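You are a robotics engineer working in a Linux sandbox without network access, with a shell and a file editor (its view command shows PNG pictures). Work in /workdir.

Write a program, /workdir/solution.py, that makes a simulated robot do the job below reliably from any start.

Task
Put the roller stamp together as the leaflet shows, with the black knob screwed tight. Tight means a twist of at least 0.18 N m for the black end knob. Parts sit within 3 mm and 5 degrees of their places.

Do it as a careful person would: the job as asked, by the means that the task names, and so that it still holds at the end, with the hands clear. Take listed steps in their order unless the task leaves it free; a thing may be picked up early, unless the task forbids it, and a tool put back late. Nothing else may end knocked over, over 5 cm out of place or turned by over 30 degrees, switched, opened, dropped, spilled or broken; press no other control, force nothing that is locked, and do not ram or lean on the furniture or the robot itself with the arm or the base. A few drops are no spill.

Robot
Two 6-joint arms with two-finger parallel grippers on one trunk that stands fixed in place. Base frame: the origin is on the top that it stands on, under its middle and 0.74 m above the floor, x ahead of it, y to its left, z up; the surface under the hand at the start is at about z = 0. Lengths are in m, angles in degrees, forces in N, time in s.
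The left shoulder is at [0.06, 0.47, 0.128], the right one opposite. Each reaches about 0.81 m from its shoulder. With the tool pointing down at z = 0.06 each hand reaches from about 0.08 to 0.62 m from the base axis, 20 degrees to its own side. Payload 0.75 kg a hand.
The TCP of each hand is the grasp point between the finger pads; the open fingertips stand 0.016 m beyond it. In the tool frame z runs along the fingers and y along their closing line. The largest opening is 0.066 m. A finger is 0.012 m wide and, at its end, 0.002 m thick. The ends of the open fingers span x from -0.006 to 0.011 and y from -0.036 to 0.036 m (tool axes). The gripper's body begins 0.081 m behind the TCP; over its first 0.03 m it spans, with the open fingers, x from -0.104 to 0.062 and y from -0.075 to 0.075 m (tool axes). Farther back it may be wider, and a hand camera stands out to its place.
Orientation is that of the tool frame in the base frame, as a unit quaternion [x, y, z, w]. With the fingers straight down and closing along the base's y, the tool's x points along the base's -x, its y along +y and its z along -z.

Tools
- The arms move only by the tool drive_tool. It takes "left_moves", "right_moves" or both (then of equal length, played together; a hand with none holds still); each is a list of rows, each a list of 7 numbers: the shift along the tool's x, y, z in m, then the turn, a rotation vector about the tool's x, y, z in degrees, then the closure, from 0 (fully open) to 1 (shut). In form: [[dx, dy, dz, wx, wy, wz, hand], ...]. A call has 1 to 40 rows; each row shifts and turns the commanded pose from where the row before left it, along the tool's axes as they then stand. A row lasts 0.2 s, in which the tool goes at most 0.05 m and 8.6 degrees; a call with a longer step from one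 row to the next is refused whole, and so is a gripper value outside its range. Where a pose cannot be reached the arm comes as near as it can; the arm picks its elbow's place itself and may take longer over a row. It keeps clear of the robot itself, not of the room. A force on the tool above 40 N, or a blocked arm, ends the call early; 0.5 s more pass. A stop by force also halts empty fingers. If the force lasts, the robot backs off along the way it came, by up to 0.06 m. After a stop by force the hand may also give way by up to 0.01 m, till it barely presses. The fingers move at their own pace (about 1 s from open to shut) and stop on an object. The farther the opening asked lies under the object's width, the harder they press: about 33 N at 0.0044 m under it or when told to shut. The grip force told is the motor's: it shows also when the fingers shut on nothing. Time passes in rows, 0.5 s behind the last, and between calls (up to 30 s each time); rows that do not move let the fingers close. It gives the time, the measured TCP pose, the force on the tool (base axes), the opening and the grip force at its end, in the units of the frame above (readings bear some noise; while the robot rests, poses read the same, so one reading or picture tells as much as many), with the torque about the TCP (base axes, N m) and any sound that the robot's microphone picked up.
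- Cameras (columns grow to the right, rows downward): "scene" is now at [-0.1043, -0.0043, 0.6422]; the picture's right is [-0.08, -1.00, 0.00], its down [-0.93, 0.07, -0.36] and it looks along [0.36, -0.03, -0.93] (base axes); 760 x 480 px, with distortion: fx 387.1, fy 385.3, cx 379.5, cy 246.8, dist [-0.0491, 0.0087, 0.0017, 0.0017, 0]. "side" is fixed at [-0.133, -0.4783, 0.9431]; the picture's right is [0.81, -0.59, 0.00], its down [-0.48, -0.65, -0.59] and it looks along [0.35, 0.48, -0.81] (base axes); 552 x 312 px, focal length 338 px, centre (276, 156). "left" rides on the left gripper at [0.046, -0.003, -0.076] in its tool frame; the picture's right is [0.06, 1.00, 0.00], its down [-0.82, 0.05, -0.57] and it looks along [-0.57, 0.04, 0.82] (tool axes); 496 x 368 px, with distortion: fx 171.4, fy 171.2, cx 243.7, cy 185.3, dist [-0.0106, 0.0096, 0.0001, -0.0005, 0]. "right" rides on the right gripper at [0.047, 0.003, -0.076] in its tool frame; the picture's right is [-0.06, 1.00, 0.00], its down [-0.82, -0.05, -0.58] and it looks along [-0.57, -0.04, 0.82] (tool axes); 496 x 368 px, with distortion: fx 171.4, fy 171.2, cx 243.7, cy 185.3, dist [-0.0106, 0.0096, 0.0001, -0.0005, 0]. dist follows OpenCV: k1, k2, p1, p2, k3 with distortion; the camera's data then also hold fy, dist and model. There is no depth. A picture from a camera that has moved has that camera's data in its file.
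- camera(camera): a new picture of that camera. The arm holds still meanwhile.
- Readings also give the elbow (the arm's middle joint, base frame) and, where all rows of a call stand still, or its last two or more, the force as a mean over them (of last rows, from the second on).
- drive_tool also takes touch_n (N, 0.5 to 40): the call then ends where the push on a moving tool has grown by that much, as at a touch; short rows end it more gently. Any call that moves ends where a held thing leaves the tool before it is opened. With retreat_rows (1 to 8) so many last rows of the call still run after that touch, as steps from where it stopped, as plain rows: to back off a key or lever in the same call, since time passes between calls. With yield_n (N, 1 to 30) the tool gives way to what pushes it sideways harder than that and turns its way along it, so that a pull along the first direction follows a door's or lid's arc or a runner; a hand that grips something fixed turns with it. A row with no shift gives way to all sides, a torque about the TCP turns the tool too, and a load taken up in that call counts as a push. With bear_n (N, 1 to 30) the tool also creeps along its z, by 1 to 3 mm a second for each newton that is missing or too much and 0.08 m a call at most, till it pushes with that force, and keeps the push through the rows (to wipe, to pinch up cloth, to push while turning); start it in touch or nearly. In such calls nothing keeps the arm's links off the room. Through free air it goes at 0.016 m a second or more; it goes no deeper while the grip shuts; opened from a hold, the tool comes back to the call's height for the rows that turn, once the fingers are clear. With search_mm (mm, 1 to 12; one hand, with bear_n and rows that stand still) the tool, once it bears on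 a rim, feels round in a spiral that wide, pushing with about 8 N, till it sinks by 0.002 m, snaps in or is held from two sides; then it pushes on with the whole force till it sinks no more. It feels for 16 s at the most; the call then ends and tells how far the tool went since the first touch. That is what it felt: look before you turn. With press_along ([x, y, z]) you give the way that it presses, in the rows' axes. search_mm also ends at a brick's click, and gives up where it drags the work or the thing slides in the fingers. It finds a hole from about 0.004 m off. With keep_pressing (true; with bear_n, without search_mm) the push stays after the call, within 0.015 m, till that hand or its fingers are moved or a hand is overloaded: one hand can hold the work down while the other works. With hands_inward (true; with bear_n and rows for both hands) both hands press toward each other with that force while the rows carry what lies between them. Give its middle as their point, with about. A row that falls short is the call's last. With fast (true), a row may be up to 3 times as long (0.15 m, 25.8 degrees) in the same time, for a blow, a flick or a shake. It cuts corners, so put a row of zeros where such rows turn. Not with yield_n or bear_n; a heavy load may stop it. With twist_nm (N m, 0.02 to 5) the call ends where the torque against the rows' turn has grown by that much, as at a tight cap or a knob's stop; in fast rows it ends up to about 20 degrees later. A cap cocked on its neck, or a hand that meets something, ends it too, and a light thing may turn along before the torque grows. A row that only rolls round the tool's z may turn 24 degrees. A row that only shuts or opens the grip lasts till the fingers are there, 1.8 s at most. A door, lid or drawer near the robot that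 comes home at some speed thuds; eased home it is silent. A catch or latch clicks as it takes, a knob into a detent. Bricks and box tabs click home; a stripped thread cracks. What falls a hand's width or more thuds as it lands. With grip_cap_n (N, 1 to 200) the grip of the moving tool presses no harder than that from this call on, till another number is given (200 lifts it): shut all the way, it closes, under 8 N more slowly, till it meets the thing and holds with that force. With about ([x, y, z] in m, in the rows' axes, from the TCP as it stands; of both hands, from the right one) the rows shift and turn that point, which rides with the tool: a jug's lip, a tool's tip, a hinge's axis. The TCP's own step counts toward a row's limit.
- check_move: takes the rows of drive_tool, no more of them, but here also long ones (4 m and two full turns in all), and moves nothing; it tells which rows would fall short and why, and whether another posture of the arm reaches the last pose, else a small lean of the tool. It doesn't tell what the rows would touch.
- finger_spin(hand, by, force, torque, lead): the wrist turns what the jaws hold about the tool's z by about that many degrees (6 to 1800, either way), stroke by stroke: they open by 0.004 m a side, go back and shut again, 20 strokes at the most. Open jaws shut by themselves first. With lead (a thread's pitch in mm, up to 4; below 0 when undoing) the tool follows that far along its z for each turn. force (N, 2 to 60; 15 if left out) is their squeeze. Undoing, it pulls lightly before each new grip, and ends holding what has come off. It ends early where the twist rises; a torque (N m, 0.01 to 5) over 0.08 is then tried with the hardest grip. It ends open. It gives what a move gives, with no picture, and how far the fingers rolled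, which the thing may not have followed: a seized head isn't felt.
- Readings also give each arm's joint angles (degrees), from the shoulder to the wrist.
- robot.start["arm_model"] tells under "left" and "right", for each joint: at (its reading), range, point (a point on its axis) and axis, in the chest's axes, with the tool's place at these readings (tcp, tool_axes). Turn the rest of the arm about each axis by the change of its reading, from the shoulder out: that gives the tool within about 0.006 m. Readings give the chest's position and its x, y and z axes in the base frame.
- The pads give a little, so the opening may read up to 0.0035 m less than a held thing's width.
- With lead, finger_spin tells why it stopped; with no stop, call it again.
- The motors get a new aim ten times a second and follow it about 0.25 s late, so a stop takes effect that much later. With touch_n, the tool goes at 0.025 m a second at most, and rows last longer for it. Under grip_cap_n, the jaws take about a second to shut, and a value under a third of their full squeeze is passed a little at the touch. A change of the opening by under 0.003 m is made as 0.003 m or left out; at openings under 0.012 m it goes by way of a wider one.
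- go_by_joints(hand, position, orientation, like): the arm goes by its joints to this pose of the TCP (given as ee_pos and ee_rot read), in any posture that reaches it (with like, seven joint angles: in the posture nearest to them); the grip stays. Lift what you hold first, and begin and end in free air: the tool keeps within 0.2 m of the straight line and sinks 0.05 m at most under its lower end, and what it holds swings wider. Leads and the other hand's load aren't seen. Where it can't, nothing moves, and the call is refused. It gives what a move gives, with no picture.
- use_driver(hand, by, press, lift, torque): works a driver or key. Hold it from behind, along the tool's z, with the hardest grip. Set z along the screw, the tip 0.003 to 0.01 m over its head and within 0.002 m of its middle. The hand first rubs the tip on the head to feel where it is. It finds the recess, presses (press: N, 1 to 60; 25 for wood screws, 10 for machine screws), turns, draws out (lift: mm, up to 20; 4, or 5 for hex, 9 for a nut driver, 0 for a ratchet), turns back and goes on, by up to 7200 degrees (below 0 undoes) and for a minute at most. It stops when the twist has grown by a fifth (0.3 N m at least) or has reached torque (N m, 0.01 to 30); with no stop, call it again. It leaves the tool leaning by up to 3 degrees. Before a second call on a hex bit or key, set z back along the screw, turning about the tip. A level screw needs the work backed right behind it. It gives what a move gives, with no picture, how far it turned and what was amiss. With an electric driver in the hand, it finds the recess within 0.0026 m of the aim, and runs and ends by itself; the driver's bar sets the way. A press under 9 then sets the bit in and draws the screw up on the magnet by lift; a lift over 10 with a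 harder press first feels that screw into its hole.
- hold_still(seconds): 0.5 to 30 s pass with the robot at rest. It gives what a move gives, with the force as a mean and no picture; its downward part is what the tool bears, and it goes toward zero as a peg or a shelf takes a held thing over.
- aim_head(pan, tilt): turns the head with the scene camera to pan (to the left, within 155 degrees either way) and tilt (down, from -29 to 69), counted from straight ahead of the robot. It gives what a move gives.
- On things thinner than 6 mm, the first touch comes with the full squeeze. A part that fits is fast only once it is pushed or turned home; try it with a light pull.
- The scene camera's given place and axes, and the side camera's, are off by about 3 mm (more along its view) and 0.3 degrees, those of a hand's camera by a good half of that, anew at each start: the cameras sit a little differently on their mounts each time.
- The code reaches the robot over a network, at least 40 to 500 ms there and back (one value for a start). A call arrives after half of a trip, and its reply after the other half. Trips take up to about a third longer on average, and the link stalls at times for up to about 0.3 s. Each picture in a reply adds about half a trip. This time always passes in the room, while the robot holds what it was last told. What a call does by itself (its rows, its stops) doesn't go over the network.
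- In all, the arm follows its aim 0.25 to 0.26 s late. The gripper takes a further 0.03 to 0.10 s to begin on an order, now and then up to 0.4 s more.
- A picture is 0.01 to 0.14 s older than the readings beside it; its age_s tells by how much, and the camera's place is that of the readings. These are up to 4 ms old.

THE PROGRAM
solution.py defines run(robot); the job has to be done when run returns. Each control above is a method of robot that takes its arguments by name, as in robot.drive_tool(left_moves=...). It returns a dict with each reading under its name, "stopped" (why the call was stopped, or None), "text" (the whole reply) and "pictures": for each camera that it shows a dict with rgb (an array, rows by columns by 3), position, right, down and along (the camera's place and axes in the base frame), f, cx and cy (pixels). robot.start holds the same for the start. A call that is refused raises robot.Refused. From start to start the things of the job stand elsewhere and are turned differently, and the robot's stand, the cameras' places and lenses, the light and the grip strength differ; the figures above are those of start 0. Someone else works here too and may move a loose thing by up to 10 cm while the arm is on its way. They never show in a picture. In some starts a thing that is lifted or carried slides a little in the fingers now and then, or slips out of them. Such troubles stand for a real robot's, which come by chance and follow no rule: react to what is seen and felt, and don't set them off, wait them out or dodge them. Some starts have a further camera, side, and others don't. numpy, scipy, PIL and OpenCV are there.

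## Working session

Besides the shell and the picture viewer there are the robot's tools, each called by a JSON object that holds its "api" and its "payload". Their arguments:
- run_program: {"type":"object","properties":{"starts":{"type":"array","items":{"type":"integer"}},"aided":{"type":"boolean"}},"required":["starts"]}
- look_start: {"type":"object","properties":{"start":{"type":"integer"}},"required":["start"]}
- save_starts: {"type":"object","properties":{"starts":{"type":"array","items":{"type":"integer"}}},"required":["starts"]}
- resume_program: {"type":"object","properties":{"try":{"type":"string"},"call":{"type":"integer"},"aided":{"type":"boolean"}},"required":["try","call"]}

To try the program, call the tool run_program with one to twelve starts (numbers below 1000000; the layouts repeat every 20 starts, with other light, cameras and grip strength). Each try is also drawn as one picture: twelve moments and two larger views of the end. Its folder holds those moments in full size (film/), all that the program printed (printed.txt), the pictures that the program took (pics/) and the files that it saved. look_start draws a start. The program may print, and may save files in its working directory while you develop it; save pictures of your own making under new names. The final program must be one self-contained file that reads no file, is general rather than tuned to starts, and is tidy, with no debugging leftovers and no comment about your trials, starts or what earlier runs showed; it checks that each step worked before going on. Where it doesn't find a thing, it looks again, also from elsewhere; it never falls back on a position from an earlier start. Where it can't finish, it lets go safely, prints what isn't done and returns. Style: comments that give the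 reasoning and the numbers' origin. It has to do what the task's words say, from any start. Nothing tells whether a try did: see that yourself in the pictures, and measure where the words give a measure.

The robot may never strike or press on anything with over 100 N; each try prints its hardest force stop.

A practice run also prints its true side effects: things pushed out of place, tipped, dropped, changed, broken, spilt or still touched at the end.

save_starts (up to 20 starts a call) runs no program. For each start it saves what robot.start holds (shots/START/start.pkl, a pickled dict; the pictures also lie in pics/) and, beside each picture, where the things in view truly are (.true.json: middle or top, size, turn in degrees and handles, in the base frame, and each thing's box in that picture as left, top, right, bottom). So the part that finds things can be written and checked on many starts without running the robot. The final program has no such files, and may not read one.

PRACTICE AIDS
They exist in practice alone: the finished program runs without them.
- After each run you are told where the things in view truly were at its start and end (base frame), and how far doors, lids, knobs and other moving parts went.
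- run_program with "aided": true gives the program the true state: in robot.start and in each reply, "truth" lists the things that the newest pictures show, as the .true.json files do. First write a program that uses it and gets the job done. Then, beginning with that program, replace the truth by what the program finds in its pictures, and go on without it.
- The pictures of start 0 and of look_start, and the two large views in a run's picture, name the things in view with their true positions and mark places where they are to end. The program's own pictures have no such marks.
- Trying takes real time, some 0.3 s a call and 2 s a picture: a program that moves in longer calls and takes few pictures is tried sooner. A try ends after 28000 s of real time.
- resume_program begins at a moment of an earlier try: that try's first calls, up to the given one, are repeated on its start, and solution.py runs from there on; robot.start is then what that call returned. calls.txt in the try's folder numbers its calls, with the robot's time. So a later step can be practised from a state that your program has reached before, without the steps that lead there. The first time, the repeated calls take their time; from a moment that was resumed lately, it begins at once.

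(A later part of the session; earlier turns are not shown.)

{"api": "run_program", "payload": {"starts": [4021,5178,4168,4000,7040,7057,7056,7089,7034,7037,7029,7022]}}

```text
start 4021: the program ran to its end; ended at 936 s after 659 calls; force stops 0; side effects: none; picture: runs/046_start4021/film.png
truly, at the start (base frame, m): roller stamp body middle [0.187, 0.054, 0.036], turned -142.0 degrees; teal dot wheel middle [0.203, 0.326, 0.014], turned -66.0 degrees; white spacer middle [0.274, -0.16, 0.01], turned 66.0 degrees; yellow star wheel middle [0.337, 0.296, 0.015], turned 105.0 degrees; white spacer middle [0.297, -0.254, 0.013], turned -113.0 degrees; pink heart wheel middle [0.217, 0.189, 0.015], turned -140.0 degrees; side plate middle [0.201, -0.217, 0.012], turned 59.0 degrees; black end knob middle [0.181, -0.332, 0.017], turned -66.0 degrees; roller stamp leaflet middle [0.519, -0.103, 0.133], turned -90.0 degrees; spacer board middle [0.254, -0.256, 0.009], turned -94.0 degrees; wheel board middle [0.262, 0.225, 0.005], turned -95.0 degrees
truly, at the end (base frame, m): roller stamp body middle [0.212, 0.014, 0.036], turned -99.0 degrees; teal dot wheel middle [0.204, -0.034, 0.01], turned -138.0 degrees; white spacer middle [0.205, -0.034, 0.04], turned -115.0 degrees; yellow star wheel middle [0.204, -0.034, 0.03], turned -156.0 degrees; white spacer middle [0.204, -0.034, 0.02], turned -93.0 degrees; pink heart wheel middle [0.205, -0.034, 0.05], turned -20.0 degrees; side plate middle [0.209, -0.006, 0.059], turned -98.0 degrees; black end knob middle [0.205, -0.034, 0.07], turned 177.0 degrees; spacer board middle [0.254, -0.256, 0.009], turned -94.0 degrees; wheel board middle [0.262, 0.225, 0.005], turned -95.0 degrees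; roller stamp leaflet middle [0.519, -0.103, 0.133], turned -90.0 degrees
Done: the stamp is together, and the knob took 0.28 N m.

start 5178: the program ran to its end; ended at 938 s after 629 calls; force stops 0; side effects: none; picture: runs/046_start5178/film.png
truly, at the start (base frame, m): roller stamp body middle [0.246, -0.038, 0.036], turned -99.0 degrees; teal dot wheel middle [0.239, 0.334, 0.015], turned 41.0 degrees; white spacer middle [0.212, -0.248, 0.013], turned -176.0 degrees; yellow star wheel middle [0.372, 0.316, 0.012], turned 45.0 degrees; white spacer middle [0.364, -0.326, 0.004], turned 7.0 degrees; pink heart wheel middle [0.33, 0.213, 0.015], turned -130.0 degrees; side plate middle [0.284, -0.194, 0.01], turned 49.0 degrees; black end knob middle [0.201, -0.299, 0.017], turned -102.0 degrees; spacer board middle [0.237, -0.286, 0.009], turned -100.0 degrees; wheel board middle [0.261, 0.26, 0.005], turned -99.0 degrees; bearing board middle [0.5, 0.41, 0.689], turned -90.0 degrees
truly, at the end (base frame, m): roller stamp body middle [0.219, 0.016, 0.036], turned -100.0 degrees; teal dot wheel middle [0.21, -0.032, 0.01], turned 106.0 degrees; white spacer middle [0.21, -0.032, 0.02], turned -160.0 degrees; yellow star wheel middle [0.211, -0.031, 0.03], turned 117.0 degrees; white spacer middle [0.211, -0.032, 0.04], turned 54.0 degrees; pink heart wheel middle [0.211, -0.031, 0.05], turned 80.0 degrees; side plate middle [0.216, -0.003, 0.059], turned -99.0 degrees; black end knob middle [0.211, -0.031, 0.07], turned 42.0 degrees; spacer board middle [0.237, -0.286, 0.009], turned -100.0 degrees; wheel board middle [0.264, 0.258, 0.005], turned -98.0 degrees
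Done: the stamp is together, and the knob took 0.27 N m.

start 4168: the program ran to its end; ended at 1036 s after 747 calls; force stops 0; side effects: none; picture: runs/046_start4168/film.png
truly, at the start (base frame, m): roller stamp body middle [0.227, -0.038, 0.036], turned 105.0 degrees; teal dot wheel middle [0.193, 0.314, 0.015], turned -74.0 degrees; white spacer middle [0.258, -0.302, 0.013], turned 147.0 degrees; yellow star wheel middle [0.338, 0.161, 0.015], turned -100.0 degrees; white spacer middle [0.168, -0.298, 0.01], turned 165.0 degrees; pink heart wheel middle [0.258, 0.17, 0.015], turned 171.0 degrees; side plate middle [0.249, -0.237, 0.012], turned -165.0 degrees; black end knob middle [0.302, -0.154, 0.017], turned -49.0 degrees; spacer board middle [0.266, -0.235, 0.009], turned -91.0 degrees; wheel board middle [0.264, 0.228, 0.005], turned -94.0 degrees
truly, at the end (base frame, m): roller stamp body middle [0.206, 0.013, 0.036], turned -99.0 degrees; teal dot wheel middle [0.198, -0.034, 0.01], turned -122.0 degrees; white spacer middle [0.198, -0.034, 0.02], turned 152.0 degrees; yellow star wheel middle [0.198, -0.034, 0.03], turned -64.0 degrees; white spacer middle [0.198, -0.034, 0.04], turned 45.0 degrees; pink heart wheel middle [0.198, -0.034, 0.05], turned -37.0 degrees; side plate middle [0.203, -0.006, 0.059], turned -99.0 degrees; black end knob middle [0.198, -0.034, 0.07], turned -107.0 degrees; spacer board middle [0.266, -0.231, 0.009], turned -92.0 degrees; wheel board middle [0.268, 0.229, 0.005], turned -95.0 degrees
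Mishap: the right hand was stopped: stopped in row 24 (right hand): the held thing left the tool; the commanded pose is now the measured one.
Mishap: the right hand was stopped: stopped in row 31 (right hand): the held thing left the tool; the commanded pose is now the measured one.
Looking for something in the way: the side plate can't be got at.
Done: the stamp is together, and the knob took 0.30 N m.

start 4000: the program ran to its end; ended at 2054 s after 1360 calls; force stops 0; side effects: none; picture: runs/046_start4000/film.png
truly, at the start (base frame, m): roller stamp body middle [0.267, 0.052, 0.036], turned -32.0 degrees; teal dot wheel middle [0.351, 0.267, 0.015], turned -30.0 degrees; white spacer middle [0.171, -0.209, 0.013], turned -77.0 degrees; yellow star wheel middle [0.267, 0.265, 0.015], turned 95.0 degrees; white spacer middle [0.185, -0.273, 0.013], turned -63.0 degrees; pink heart wheel middle [0.177, 0.303, 0.014], turned -147.0 degrees; side plate middle [0.297, -0.158, 0.019], turned 108.0 degrees; black end knob middle [0.294, -0.268, 0.017], turned -13.0 degrees; spacer board middle [0.242, -0.193, 0.009], turned -82.0 degrees; wheel board middle [0.268, 0.234, 0.005], turned -94.0 degrees; roller stamp leaflet middle [0.485, -0.017, 0.133], turned -88.0 degrees
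truly, at the end (base frame, m): roller stamp body middle [0.21, 0.022, 0.036], turned -100.0 degrees; teal dot wheel middle [0.201, -0.025, 0.01], turned -30.0 degrees; white spacer middle [0.202, -0.025, 0.04], turned -100.0 degrees; yellow star wheel middle [0.202, -0.025, 0.03], turned -127.0 degrees; white spacer middle [0.201, -0.025, 0.02], turned -99.0 degrees; pink heart wheel middle [0.201, -0.025, 0.05], turned 129.0 degrees; side plate middle [0.206, 0.003, 0.059], turned -100.0 degrees; black end knob middle [0.202, -0.025, 0.076], turned -100.0 degrees; wheel board middle [0.268, 0.234, 0.005], turned -94.0 degrees; spacer board middle [0.243, -0.192, 0.009], turned -82.0 degrees
Mishap: the side plate doesn't go on.
Mishap: the body is no longer where it was.
Mishap: the knob isn't on the stud.
Mishap: the knob isn't on the stud.
Mishap: the knob isn't on the stud.
Looking for something in the way: the knob isn't to be found.
Mishap: nothing seems to be in the way of the knob.
Looking for something in the way: the knob isn't to be found.
Mishap: nothing seems to be in the way of the knob.
Looking for something in the way: the knob isn't to be found.
Mishap: nothing seems to be in the way of the knob.
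Looking for something in the way: the knob isn't to be found.
Mishap: nothing seems to be in the way of the knob.
Looking for something in the way: the knob isn't to be found.
Mishap: nothing seems to be in the way of the knob.
Looking for something in the way: the knob isn't to be found.
Mishap: nothing seems to be in the way of the knob.
Mishap: the knob is no longer where it was.
Looking for something in the way: the knob can't be got at.
Mishap: the knob isn't to be found.
Not done: still to go on, in this order: knob.

start 7040: the program ran to its end; ended at 1007 s after 692 calls; force stops 0; side effects: none; picture: runs/046_start7040/film.png
truly, at the start (base frame, m): roller stamp body middle [0.267, 0.052, 0.036], turned -32.0 degrees; teal dot wheel middle [0.351, 0.267, 0.015], turned -30.0 degrees; white spacer middle [0.171, -0.209, 0.013], turned -77.0 degrees; yellow star wheel middle [0.267, 0.265, 0.015], turned 95.0 degrees; white spacer middle [0.185, -0.273, 0.013], turned -63.0 degrees; pink heart wheel middle [0.177, 0.303, 0.014], turned -147.0 degrees; side plate middle [0.297, -0.158, 0.019], turned 108.0 degrees; black end knob middle [0.294, -0.268, 0.017], turned -13.0 degrees; wheel board middle [0.268, 0.234, 0.005], turned -94.0 degrees; spacer board middle [0.242, -0.193, 0.009], turned -82.0 degrees
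truly, at the end (base frame, m): roller stamp body middle [0.217, 0.02, 0.036], turned -97.0 degrees; teal dot wheel middle [0.211, -0.028, 0.01], turned -42.0 degrees; white spacer middle [0.211, -0.028, 0.02], turned -80.0 degrees; yellow star wheel middle [0.212, -0.028, 0.03], turned -160.0 degrees; white spacer middle [0.212, -0.028, 0.04], turned -93.0 degrees; pink heart wheel middle [0.211, -0.028, 0.05], turned 154.0 degrees; side plate middle [0.215, 0.0, 0.059], turned 83.0 degrees; black end knob middle [0.211, -0.028, 0.07], turned -88.0 degrees; wheel board middle [0.268, 0.235, 0.005], turned -94.0 degrees; spacer board middle [0.241, -0.193, 0.009], turned -82.0 degrees
Done: the stamp is together, and the knob took 0.27 N m.

start 7057: the program ran to its end; ended at 849 s after 626 calls; force stops 0; side effects: none; picture: runs/046_start7057/film.png
truly, at the start (base frame, m): roller stamp body middle [0.177, -0.089, 0.036], turned -141.0 degrees; teal dot wheel middle [0.235, 0.106, 0.015], turned -105.0 degrees; white spacer middle [0.212, -0.235, 0.013], turned -91.0 degrees; yellow star wheel middle [0.129, 0.089, 0.012], turned -101.0 degrees; white spacer middle [0.222, -0.296, 0.013], turned -12.0 degrees; pink heart wheel middle [0.13, 0.203, 0.015], turned -141.0 degrees; side plate middle [0.22, -0.224, 0.02], turned -68.0 degrees; black end knob middle [0.285, -0.346, 0.017], turned -111.0 degrees; wheel board middle [0.205, 0.19, 0.005], turned -90.0 degrees; spacer board middle [0.223, -0.285, 0.009], turned -91.0 degrees
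truly, at the end (base frame, m): roller stamp body middle [0.225, 0.003, 0.036], turned -97.0 degrees; teal dot wheel middle [0.22, -0.045, 0.01], turned 99.0 degrees; yellow star wheel middle [0.22, -0.045, 0.03], turned -151.0 degrees; white spacer middle [0.22, -0.045, 0.02], turned 39.0 degrees; pink heart wheel middle [0.22, -0.045, 0.05], turned 47.0 degrees; side plate middle [0.223, -0.016, 0.059], turned 84.0 degrees; black end knob middle [0.22, -0.045, 0.07], turned -142.0 degrees; spacer board middle [0.223, -0.28, 0.009], turned -91.0 degrees; wheel board middle [0.205, 0.19, 0.005], turned -90.0 degrees; roller stamp leaflet middle [0.459, -0.049, 0.133], turned -90.0 degrees
Done: the stamp is together, and the knob took 0.27 N m.

start 7056: the program ran to its end; ended at 1050 s after 686 calls; force stops 0; side effects: none; picture: runs/046_start7056/film.png
truly, at the start (base frame, m): roller stamp body middle [0.27, 0.058, 0.036], turned 51.0 degrees; teal dot wheel middle [0.183, 0.258, 0.015], turned -18.0 degrees; white spacer middle [0.235, -0.18, 0.013], turned -163.0 degrees; yellow star wheel middle [0.271, 0.327, 0.015], turned 145.0 degrees; white spacer middle [0.164, -0.263, 0.012], turned -27.0 degrees; pink heart wheel middle [0.195, 0.342, 0.015], turned 82.0 degrees; side plate middle [0.337, -0.193, 0.014], turned -144.0 degrees; black end knob middle [0.272, -0.093, 0.012], turned -25.0 degrees; wheel board middle [0.268, 0.317, 0.005], turned -94.0 degrees; spacer board middle [0.238, -0.192, 0.009], turned -112.0 degrees
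truly, at the end (base frame, m): roller stamp body middle [0.216, 0.032, 0.036], turned -99.0 degrees; teal dot wheel middle [0.208, -0.016, 0.01], turned 81.0 degrees; white spacer middle [0.208, -0.016, 0.02], turned -164.0 degrees; yellow star wheel middle [0.208, -0.015, 0.03], turned -129.0 degrees; white spacer middle [0.208, -0.016, 0.04], turned -173.0 degrees; pink heart wheel middle [0.208, -0.016, 0.05], turned 64.0 degrees; side plate middle [0.213, 0.013, 0.059], turned -99.0 degrees; black end knob middle [0.208, -0.015, 0.07], turned 139.0 degrees; wheel board middle [0.27, 0.319, 0.005], turned -95.0 degrees; spacer board middle [0.237, -0.192, 0.009], turned -112.0 degrees
Done: the stamp is together, and the knob took 0.28 N m.

start 7089: the program ran to its end; ended at 928 s after 635 calls; force stops 0; side effects: none; picture: runs/046_start7089/film.png
truly, at the start (base frame, m): roller stamp body middle [0.211, -0.006, 0.036], turned 4.0 degrees; teal dot wheel middle [0.2, 0.205, 0.015], turned -15.0 degrees; white spacer middle [0.306, -0.282, 0.013], turned -45.0 degrees; yellow star wheel middle [0.152, 0.315, 0.015], turned 168.0 degrees; white spacer middle [0.304, -0.123, 0.013], turned -138.0 degrees; pink heart wheel middle [0.127, 0.213, 0.015], turned -170.0 degrees; side plate middle [0.237, -0.106, 0.01], turned -89.0 degrees; black end knob middle [0.211, -0.222, 0.017], turned -117.0 degrees; wheel board middle [0.207, 0.262, 0.005], turned -87.0 degrees; spacer board middle [0.241, -0.206, 0.009], turned -88.0 degrees; roller stamp leaflet middle [0.467, 0.125, 0.133], turned -92.0 degrees
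truly, at the end (base frame, m): roller stamp body middle [0.22, 0.036, 0.036], turned -100.0 degrees; teal dot wheel middle [0.212, -0.012, 0.01], turned 105.0 degrees; white spacer middle [0.212, -0.012, 0.04], turned -13.0 degrees; yellow star wheel middle [0.212, -0.011, 0.03], turned 159.0 degrees; white spacer middle [0.212, -0.011, 0.02], turned -148.0 degrees; pink heart wheel middle [0.212, -0.012, 0.05], turned -38.0 degrees; side plate middle [0.217, 0.017, 0.059], turned 80.0 degrees; black end knob middle [0.212, -0.011, 0.07], turned 156.0 degrees; wheel board middle [0.208, 0.262, 0.005], turned -87.0 degrees; spacer board middle [0.24, -0.205, 0.009], turned -88.0 degrees; roller stamp leaflet middle [0.467, 0.125, 0.133], turned -92.0 degrees
Done: the stamp is together, and the knob took 0.25 N m.

start 7034: the program ran to its end; ended at 899 s after 622 calls; force stops 0; side effects: none; picture: runs/046_start7034/film.png
truly, at the start (base frame, m): roller stamp body middle [0.173, 0.008, 0.036], turned -71.0 degrees; teal dot wheel middle [0.168, 0.155, 0.015], turned 126.0 degrees; white spacer middle [0.097, -0.307, 0.013], turned 97.0 degrees; yellow star wheel middle [0.112, 0.268, 0.015], turned 64.0 degrees; white spacer middle [0.178, -0.152, 0.011], turned -141.0 degrees; pink heart wheel middle [0.07, 0.188, 0.015], turned -3.0 degrees; side plate middle [0.268, -0.261, 0.01], turned 170.0 degrees; black end knob middle [0.18, -0.254, 0.017], turned -177.0 degrees; spacer board middle [0.169, -0.246, 0.009], turned -92.0 degrees; bearing board middle [0.4, 0.41, 0.689], turned -90.0 degrees; red bearing block middle [0.4, 0.33, 0.698], turned -87.0 degrees; brass bearing block middle [0.325, 0.33, 0.696], turned -93.0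 degrees; black bearing block middle [0.472, 0.328, 0.706], turned -87.0 degrees
truly, at the end (base frame, m): roller stamp body middle [0.213, 0.022, 0.036], turned -101.0 degrees; teal dot wheel middle [0.205, -0.025, 0.01], turned 3.0 degrees; white spacer middle [0.204, -0.025, 0.02], turned -105.0 degrees; yellow star wheel middle [0.205, -0.025, 0.03], turned 144.0 degrees; white spacer middle [0.205, -0.025, 0.04], turned 32.0 degrees; pink heart wheel middle [0.204, -0.025, 0.05], turned 173.0 degrees; side plate middle [0.209, 0.003, 0.059], turned 79.0 degrees; black end knob middle [0.205, -0.025, 0.07], turned -35.0 degrees; spacer board middle [0.168, -0.246, 0.009], turned -92.0 degrees; wheel board middle [0.153, 0.197, 0.005], turned -80.0 degrees
Done: the stamp is together, and the knob took 0.30 N m.

start 7037: the program ran to its end; ended at 1019 s after 741 calls; force stops 0; side effects: none; picture: runs/046_start7037/film.png
truly, at the start (base frame, m): roller stamp body middle [0.177, -0.089, 0.036], turned -141.0 degrees; teal dot wheel middle [0.235, 0.106, 0.015], turned -105.0 degrees; white spacer middle [0.212, -0.235, 0.013], turned -91.0 degrees; yellow star wheel middle [0.129, 0.089, 0.012], turned -101.0 degrees; white spacer middle [0.222, -0.296, 0.013], turned -12.0 degrees; pink heart wheel middle [0.13, 0.203, 0.015], turned -141.0 degrees; side plate middle [0.22, -0.224, 0.02], turned -68.0 degrees; black end knob middle [0.285, -0.346, 0.017], turned -111.0 degrees; spacer board middle [0.223, -0.285, 0.009], turned -91.0 degrees; wheel board middle [0.205, 0.19, 0.005], turned -90.0 degrees; roller stamp leaflet middle [0.459, -0.049, 0.133], turned -90.0 degrees
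truly, at the end (base frame, m): roller stamp body middle [0.223, -0.004, 0.036], turned -94.0 degrees; teal dot wheel middle [0.22, -0.052, 0.01], turned 123.0 degrees; yellow star wheel middle [0.22, -0.052, 0.03], turned 105.0 degrees; white spacer middle [0.22, -0.052, 0.02], turned 155.0 degrees; pink heart wheel middle [0.22, -0.052, 0.05], turned 42.0 degrees; side plate middle [0.222, -0.023, 0.059], turned 87.0 degrees; black end knob middle [0.22, -0.052, 0.07], turned 65.0 degrees; spacer board middle [0.223, -0.285, 0.009], turned -91.0 degrees; wheel board middle [0.203, 0.185, 0.005], turned -89.0 degrees; roller stamp leaflet middle [0.459, -0.049, 0.133], turned -90.0 degrees
Looking for something in the way: the second spacer isn't to be found.
Mishap: the right hand was stopped: stopped in row 4 (right hand): the held thing left the tool; the commanded pose is now the measured one.
Done: the stamp is together, and the knob took 0.28 N m.

start 7029: the program ran to its end; ended at 845 s after 586 calls; force stops 0; side effects: none; picture: runs/046_start7029/film.png
truly, at the start (base frame, m): roller stamp body middle [0.211, -0.006, 0.036], turned 4.0 degrees; teal dot wheel middle [0.2, 0.205, 0.015], turned -15.0 degrees; white spacer middle [0.307, -0.282, 0.013], turned -45.0 degrees; yellow star wheel middle [0.152, 0.315, 0.015], turned 168.0 degrees; white spacer middle [0.304, -0.123, 0.013], turned -138.0 degrees; pink heart wheel middle [0.127, 0.214, 0.015], turned -170.0 degrees; side plate middle [0.237, -0.106, 0.01], turned -89.0 degrees; black end knob middle [0.211, -0.222, 0.017], turned -117.0 degrees; roller stamp leaflet middle [0.467, 0.126, 0.133], turned -92.0 degrees; spacer board middle [0.241, -0.206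, 0.009], turned -88.0 degrees; wheel board middle [0.207, 0.262, 0.005], turned -87.0 degrees
truly, at the end (base frame, m): roller stamp body middle [0.218, 0.037, 0.036], turned -98.0 degrees; teal dot wheel middle [0.211, -0.01, 0.01], turned 95.0 degrees; white spacer middle [0.21, -0.01, 0.04], turned -5.0 degrees; yellow star wheel middle [0.21, -0.01, 0.03], turned 111.0 degrees; white spacer middle [0.211, -0.01, 0.02], turned -165.0 degrees; pink heart wheel middle [0.21, -0.01, 0.05], turned -32.0 degrees; side plate middle [0.215, 0.019, 0.059], turned 82.0 degrees; black end knob middle [0.211, -0.01, 0.07], turned 78.0 degrees; wheel board middle [0.207, 0.262, 0.005], turned -87.0 degrees; spacer board middle [0.241, -0.206, 0.009], turned -88.0 degrees; roller stamp leaflet middle [0.467, 0.126, 0.133], turned -92.0 degrees
Done: the stamp is together, and the knob took 0.28 N m.

start 7022: the program ran to its end; ended at 812 s after 589 calls; force stops 0; side effects: none; picture: runs/046_start7022/film.png
truly, at the start (base frame, m): roller stamp body middle [0.186, 0.035, 0.036], turned 102.0 degrees; teal dot wheel middle [0.219, 0.206, 0.014], turned 115.0 degrees; white spacer middle [0.242, -0.281, 0.013], turned 21.0 degrees; yellow star wheel middle [0.293, 0.232, 0.015], turned -171.0 degrees; white spacer middle [0.118, -0.271, 0.013], turned 134.0 degrees; pink heart wheel middle [0.185, 0.336, 0.015], turned -17.0 degrees; side plate middle [0.193, -0.141, 0.012], turned -144.0 degrees; black end knob middle [0.154, -0.226, 0.017], turned 83.0 degrees; wheel board middle [0.216, 0.302, 0.005], turned -78.0 degrees; spacer board middle [0.205, -0.193, 0.009], turned -97.0 degrees; roller stamp leaflet middle [0.462,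 0.043, 0.133], turned -91.0 degrees
truly, at the end (base frame, m): roller stamp body middle [0.221, 0.032, 0.036], turned -100.0 degrees; teal dot wheel middle [0.213, -0.015, 0.01], turned 94.0 degrees; white spacer middle [0.213, -0.015, 0.04], turned 92.0 degrees; yellow star wheel middle [0.213, -0.015, 0.03], turned 36.0 degrees; white spacer middle [0.212, -0.015, 0.02], turned -11.0 degrees; pink heart wheel middle [0.213, -0.015, 0.05], turned -63.0 degrees; side plate middle [0.218, 0.013, 0.059], turned 80.0 degrees; black end knob middle [0.213, -0.015, 0.07], turned 82.0 degrees; wheel board middle [0.216, 0.302, 0.005], turned -78.0 degrees; spacer board middle [0.205, -0.193, 0.009], turned -97.0 degrees
Done: the stamp is together, and the knob took 0.27 N m.
```

```bash
cd /workdir && ls runs/046_start4000 && ls runs/046_start4000/pics | wc -l && cat runs/046_start4000/printed.txt && cat dev/seq.py && ls runs/046_start4000/pics | head -400 | tr '\n' ' ' | cut -c1-6000
```

```text
calls.txt
film
film.png
pics
printed.txt
solution.py
690
Mishap: the side plate doesn't go on.
Mishap: the body is no longer where it was.
Mishap: the knob isn't on the stud.
Mishap: the knob isn't on the stud.
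Mishap: the knob isn't on the stud.
Looking for something in the way: the knob isn't to be found.
Mishap: nothing seems to be in the way of the knob.
Looking for something in the way: the knob isn't to be found.
Mishap: nothing seems to be in the way of the knob.
Looking for something in the way: the knob isn't to be found.
Mishap: nothing seems to be in the way of the knob.
Looking for something in the way: the knob isn't to be found.
Mishap: nothing seems to be in the way of the knob.
Looking for something in the way: the knob isn't to be found.
Mishap: nothing seems to be in the way of the knob.
Looking for something in the way: the knob isn't to be found.
Mishap: nothing seems to be in the way of the knob.
Mishap: the knob is no longer where it was.
Looking for something in the way: the knob can't be got at.
Mishap: the knob isn't to be found.
Not done: still to go on, in this order: knob.
import sys,re,glob,cv2,numpy as np
d,a,b=sys.argv[1],int(sys.argv[2]),int(sys.argv[3])
F=sorted((int(re.match(r'\d+',p.split('/')[-1]).group()),p) for p in glob.glob(f'/workdir/runs/{d}/pics/*.png'))
ims=[]
for n,p in F:
    if a<=n<=b:
        im=cv2.imread(p);im=im[80:380,180:580] if 'scene' in p else cv2.resize(im,(400,300),interpolation=cv2.INTER_AREA)
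        im=im.copy();cv2.putText(im,p.split('/')[-1],(4,16),0,0.5,(0,255,255),1);ims.append(im)
while len(ims)%4: ims.append(0*ims[0])
cv2.imwrite(sys.argv[4] if len(sys.argv)>4 else '/workdir/tmp/a.png',np.vstack([np.hstack(ims[i:i+4]) for i in range(0,len(ims),4)]))
000_left.json 000_left.png 000_right.json 000_right.png 000_scene.json 000_scene.png 000_side.json 000_side.png 005_scene.json 005_scene.png 008_left.json 008_left.png 010_left.json 010_left.png 013_left.json 013_left.png 016_left.json 016_left.png 018_left.json 018_left.png 021_left.json 021_left.png 024_left.json 024_left.png 027_left.json 027_left.png 029_left.json 029_left.png 033_right.json 033_right.png 036_right.json 036_right.png 038_right.json 038_right.png 041_right.json 041_right.png 043_right.json 043_right.png 046_right.json 046_right.png 049_right.json 049_right.png 052_right.json 052_right.png 054_right.json 054_right.png 058_left.json 058_left.png 063_left.json 063_left.png 068_left.json 068_left.png 071_left.json 071_left.png 075_left.json 075_left.png 077_left.json 077_left.png 084_left.json 084_left.png 088_left.json 088_left.png 093_left.json 093_left.png 098_left.json 098_left.png 1000_right.json 1000_right.png 1002_right.json 1002_right.png 1005_right.json 1005_right.png 1007_right.json 1007_right.png 100_left.json 100_left.png 1010_right.json 1010_right.png 1012_right.json 1012_right.png 1016_right.json 1016_right.png 1018_right.json 1018_right.png 1021_right.json 1021_right.png 1026_scene.json 1026_scene.png 1028_scene.json 1028_scene.png 102_left.json 102_left.png 1030_right.json 1030_right.png 1032_right.json 1032_right.png 1034_right.json 1034_right.png 1036_right.json 1036_right.png 1039_right.json 1039_right.png 1043_right.json 1043_right.png 1045_right.json 1045_right.png 1048_right.json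 1048_right.png 1050_right.json 1050_right.png 1054_right.json 1054_right.png 1059_scene.json 1059_scene.png 1061_scene.json 1061_scene.png 1064_right.json 1064_right.png 1066_right.json 1066_right.png 1068_right.json 1068_right.png 1071_right.json 1071_right.png 1074_right.json 1074_right.png 1077_right.json 1077_right.png 1079_right.json 1079_right.png 107_left.json 107_left.png 1082_right.json 1082_right.png 1084_right.json 1084_right.png 1086_right.json 1086_right.png 1091_scene.json 1091_scene.png 1093_scene.json 1093_scene.png 1096_right.json 1096_right.png 1098_right.json 1098_right.png 1103_right.json 1103_right.png 1105_right.json 1105_right.png 1108_right.json 1108_right.png 1110_right.json 1110_right.png 1112_right.json 1112_right.png 1114_right.json 1114_right.png 1117_right.json 1117_right.png 1120_right.json 1120_right.png 1125_scene.json 1125_scene.png 1127_scene.json 1127_scene.png 112_left.json 112_left.png 1130_right.json 1130_right.png 1132_right.json 1132_right.png 1134_right.json 1134_right.png 1137_right.json 1137_right.png 1141_right.json 1141_right.png 1144_right.json 1144_right.png 1147_right.json 1147_right.png 1150_right.json 1150_right.png 1153_right.json 1153_right.png 1155_right.json 1155_right.png 1157_right.json 1157_right.png 1162_right.json 1162_right.png 1165_right.json 1165_right.png 1167_right.json 1167_right.png 1171_right.json 1171_right.png 1174_right.json 1174_right.png 1182_scene.json 1182_scene.png 1184_scene.json 1184_scene.png 1187_right.json 1187_right.png 1189_right.json 1189_right.png 1192_right.json 1192_right.png 1194_right.json 1194_right.png 1197_right.json 1197_right.png 1200_right.json 1200_right.png 1203_right.json 1203_right.png 1206_right.json 1206_right.png 1208_right.json 1208_right.png 120_left.json 120_left.png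 1210_right.json 1210_right.png 1213_right.json 1213_right.png 1220_scene.json 1220_scene.png 1222_scene.json 1222_scene.png 1225_right.json 1225_right.png 1227_right.json 1227_right.png 1230_right.json 1230_right.png 1234_right.json 1234_right.png 1236_right.json 1236_right.png 1242_right.json 1242_right.png 1244_right.json 1244_right.png 1247_right.json 1247_right.png 1251_right.json 1251_right.png 1255_right.json 1255_right.png 1257_right.json 1257_right.png 1262_right.json 1262_right.png 1265_right.json 1265_right.png 1267_right.json 1267_right.png 1273_right.json 1273_right.png 1283_scene.json 1283_scene.png 1285_scene.json 1285_scene.png 1288_right.json 1288_right.png 1290_right.json 1290_right.png 1295_right.json 1295_right.png 129_left.json 129_left.png 1301_right.json 1301_right.png 1305_right.json 1305_right.png 1307_right.json 1307_right.png 1310_right.json 1310_right.png 1313_right.json 1313_right.png 1317_right.json 1317_right.png 1319_right.json 1319_right.png 131_left.json 131_left.png 1322_right.json 1322_right.png 1324_right.json 1324_right.png 1326_right.json 1326_right.png 1329_right.json 1329_right.png 1336_left.json 1336_left.png 1339_left.json 1339_left.png 1343_left.json 1343_left.png 1346_left.json 1346_left.png 1350_left.json 1350_left.png 1352_left.json 1352_left.png 1358_left.json 1358_left.png 1361_scene.json 1361_scene.png 1364_right.json 1364_right.png 1369_right.json 1369_right.png 1373_right.json 1373_right.png 1376_right.json 1376_right.png 1379_right.json 1379_right.png 137_left.json 137_left.png 1382_right.json 1382_right.png 1384_right.json 1384_right.png 1388_right.json 1388_right.png 1393_right.json 1393_right.png 1397_right.json 1397_right.png 1399_right.json 1399_right.png 1401_right.json 1401_right.png 1404_right.json 1404_right.png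 1408_right.json 1408_right.png 147_left.json 147_left.png 153_right.json 153_right.png 155_right.json 155_right.png 159_right.json 159_right.png 164_right.json 164_right.png 166_right.json 166_right.png 173_right.json 173_right.png 177_right.json 177_right.png 182_scene.json 182_scene.png 185_right.json 185_right.png 192_right.json 192_right.png 200_right.json 200_right.png 203_right.json 203_right.png 209_right.json 209_right.png 214_right.json 214_right.png 223_right.json 223_right.png 226_right.json 226_right.png 229_right.json 229_right.png 235_right.json 235_right.png 240_left.json 240_left.png 243_scene.json 243_scene.png 245_left.json 245_left.png 249_left.json 249_left.png 254_left.json 254_left.png 261_left.json 261_left.png 265_left.json 265_left.png 267_left.json 267_left.png 273_left.json 273_left.png 
```

View /workdir/runs/046_start4000/film.png

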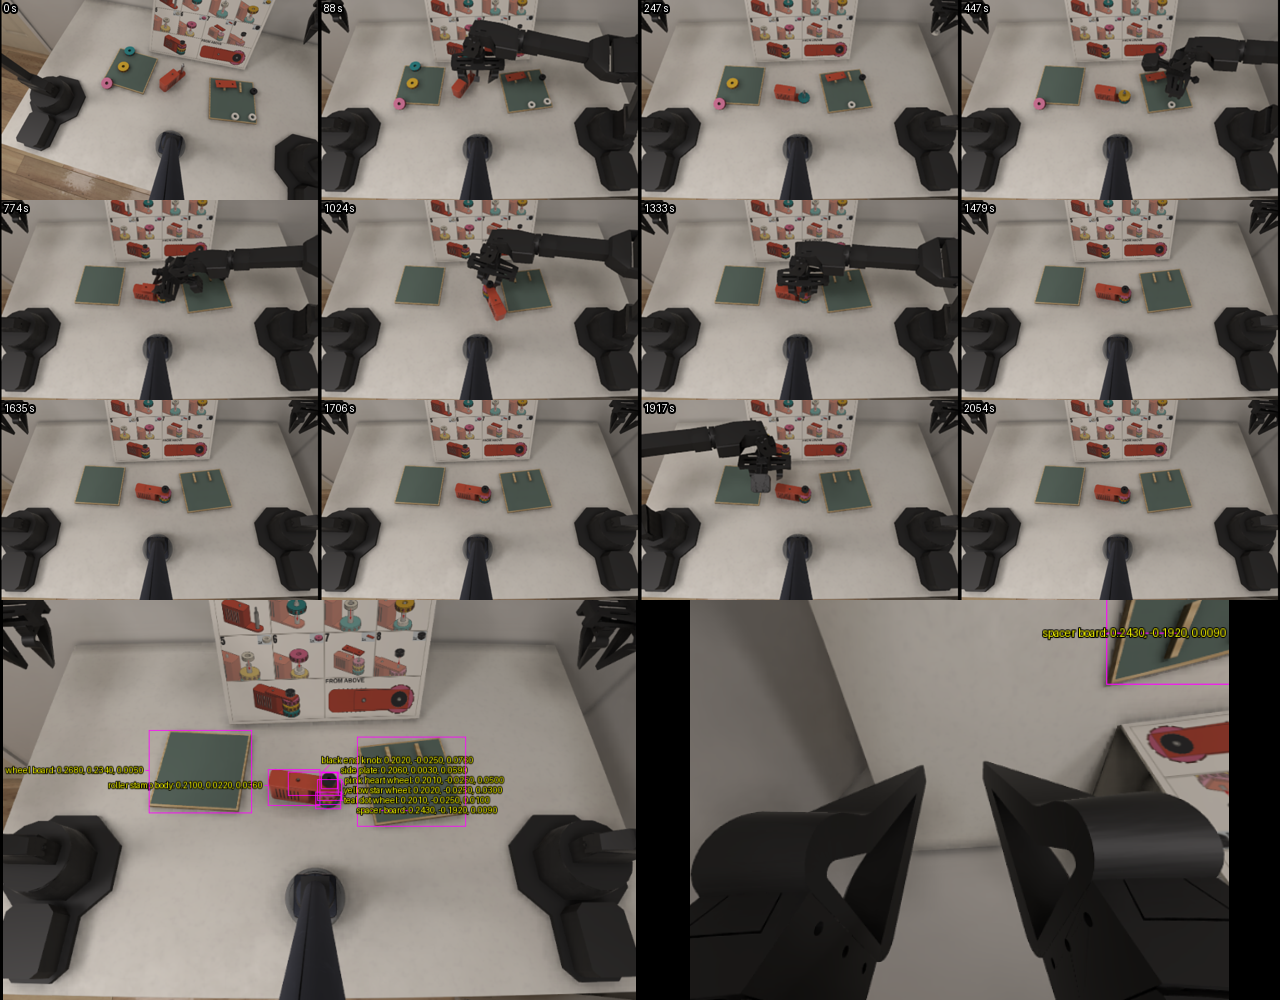

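```bash
cd /workdir && ls runs/046_start4000/pics/*.png | sed 's/.*\///' | sort -n | awk -F_ '$1>560 && $1<1030' | tr '\n' ' '; echo; sed -n '600,960p' runs/046_start4000/calls.txt | cut -c1-130 | awk 'NR%1==0' | head -60
```

```text
562_right.png 572_right.png 577_right.png 580_right.png 590_right.png 597_right.png 607_right.png 611_right.png 614_right.png 624_right.png 638_right.png 647_scene.png 650_right.png 652_right.png 656_right.png 662_right.png 664_right.png 667_right.png 671_right.png 678_right.png 693_right.png 703_right.png 707_right.png 709_right.png 714_right.png 717_right.png 721_right.png 724_right.png 727_right.png 732_right.png 737_right.png 742_right.png 746_right.png 751_right.png 755_right.png 758_right.png 767_right.png 770_right.png 774_left.png 783_scene.png 785_left.png 788_right.png 791_right.png 794_right.png 801_right.png 807_right.png 815_right.png 823_right.png 828_right.png 835_right.png 839_right.png 843_right.png 846_right.png 848_right.png 851_scene.png 853_right.png 856_left.png 859_scene.png 862_left.png 865_left.png 871_left.png 873_left.png 877_left.png 879_left.png 885_left.png 889_left.png 894_left.png 898_left.png 904_right.png 915_scene.png 918_left.png 922_left.png 925_left.png 928_left.png 937_right.png 947_scene.png 950_left.png 954_left.png 956_left.png 959_left.png 965_right.png 975_scene.png 977_left.png 980_right.png 983_scene.png 985_right.png 990_right.png 993_right.png 996_right.png 1000_right.png 1002_right.png 1005_right.png 1007_right.png 1010_right.png 1012_right.png 1016_right.png 1018_right.png 1021_right.png 1026_scene.png 1028_scene.png 
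600 799.9 s aim_head
601 800.1 s camera
602 805.2 s drive_tool
603 806.3 s drive_tool
604 806.5 s camera
605 814.0 s drive_tool
606 814.2 s camera
607 815.9 s drive_tool
608 817.4 s drive_tool
609 818.3 s drive_tool
610 818.5 s camera
611 819.7 s drive_tool
612 820.5 s drive_tool
613 821.4 s drive_tool
614 822.3 s drive_tool
615 823.3 s drive_tool
616 823.5 s camera
617 824.7 s drive_tool
618 824.9 s camera
619 826.5 s drive_tool
620 828.0 s drive_tool
621 828.2 s camera
622 829.8 s drive_tool
623 836.1 s drive_tool
624 837.0 s drive_tool
625 837.2 s camera
626 838.3 s drive_tool
627 840.0 s drive_tool
628 840.9 s drive_tool
629 841.8 s drive_tool
630 842.9 s drive_tool
631 843.1 s camera
632 844.1 s drive_tool
633 845.0 s drive_tool
634 845.9 s drive_tool
635 846.8 s drive_tool
636 847.8 s drive_tool
637 848.8 s drive_tool
638 850.5 s drive_tool
639 851.5 s drive_tool
640 852.4 s drive_tool
641 853.5 s drive_tool
642 854.5 s drive_tool
643 855.3 s drive_tool
644 856.2 s drive_tool
645 857.1 s drive_tool
646 857.3 s camera
647 858.5 s drive_tool
648 859.4 s drive_tool
649 860.3 s drive_tool
650 861.2 s drive_tool
651 862.1 s drive_tool
652 862.9 s drive_tool
653 864.6 s drive_tool
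654 865.7 s drive_tool
655 866.6 s drive_tool
656 866.8 s camera
657 868.0 s drive_tool
658 868.9 s drive_tool
659 870.8 s drive_tool
```

```bash
cd /workdir && python dev/seq.py 046_start4000 530 703 tmp/a.png; python dev/seq.py 046_start4000 707 801 tmp/b.png;  python dev/seq.py 046_start4000 807 922 tmp/c.png; python dev/seq.py 046_start4000 925 1021 tmp/d.png
```

```text
(no output)
```

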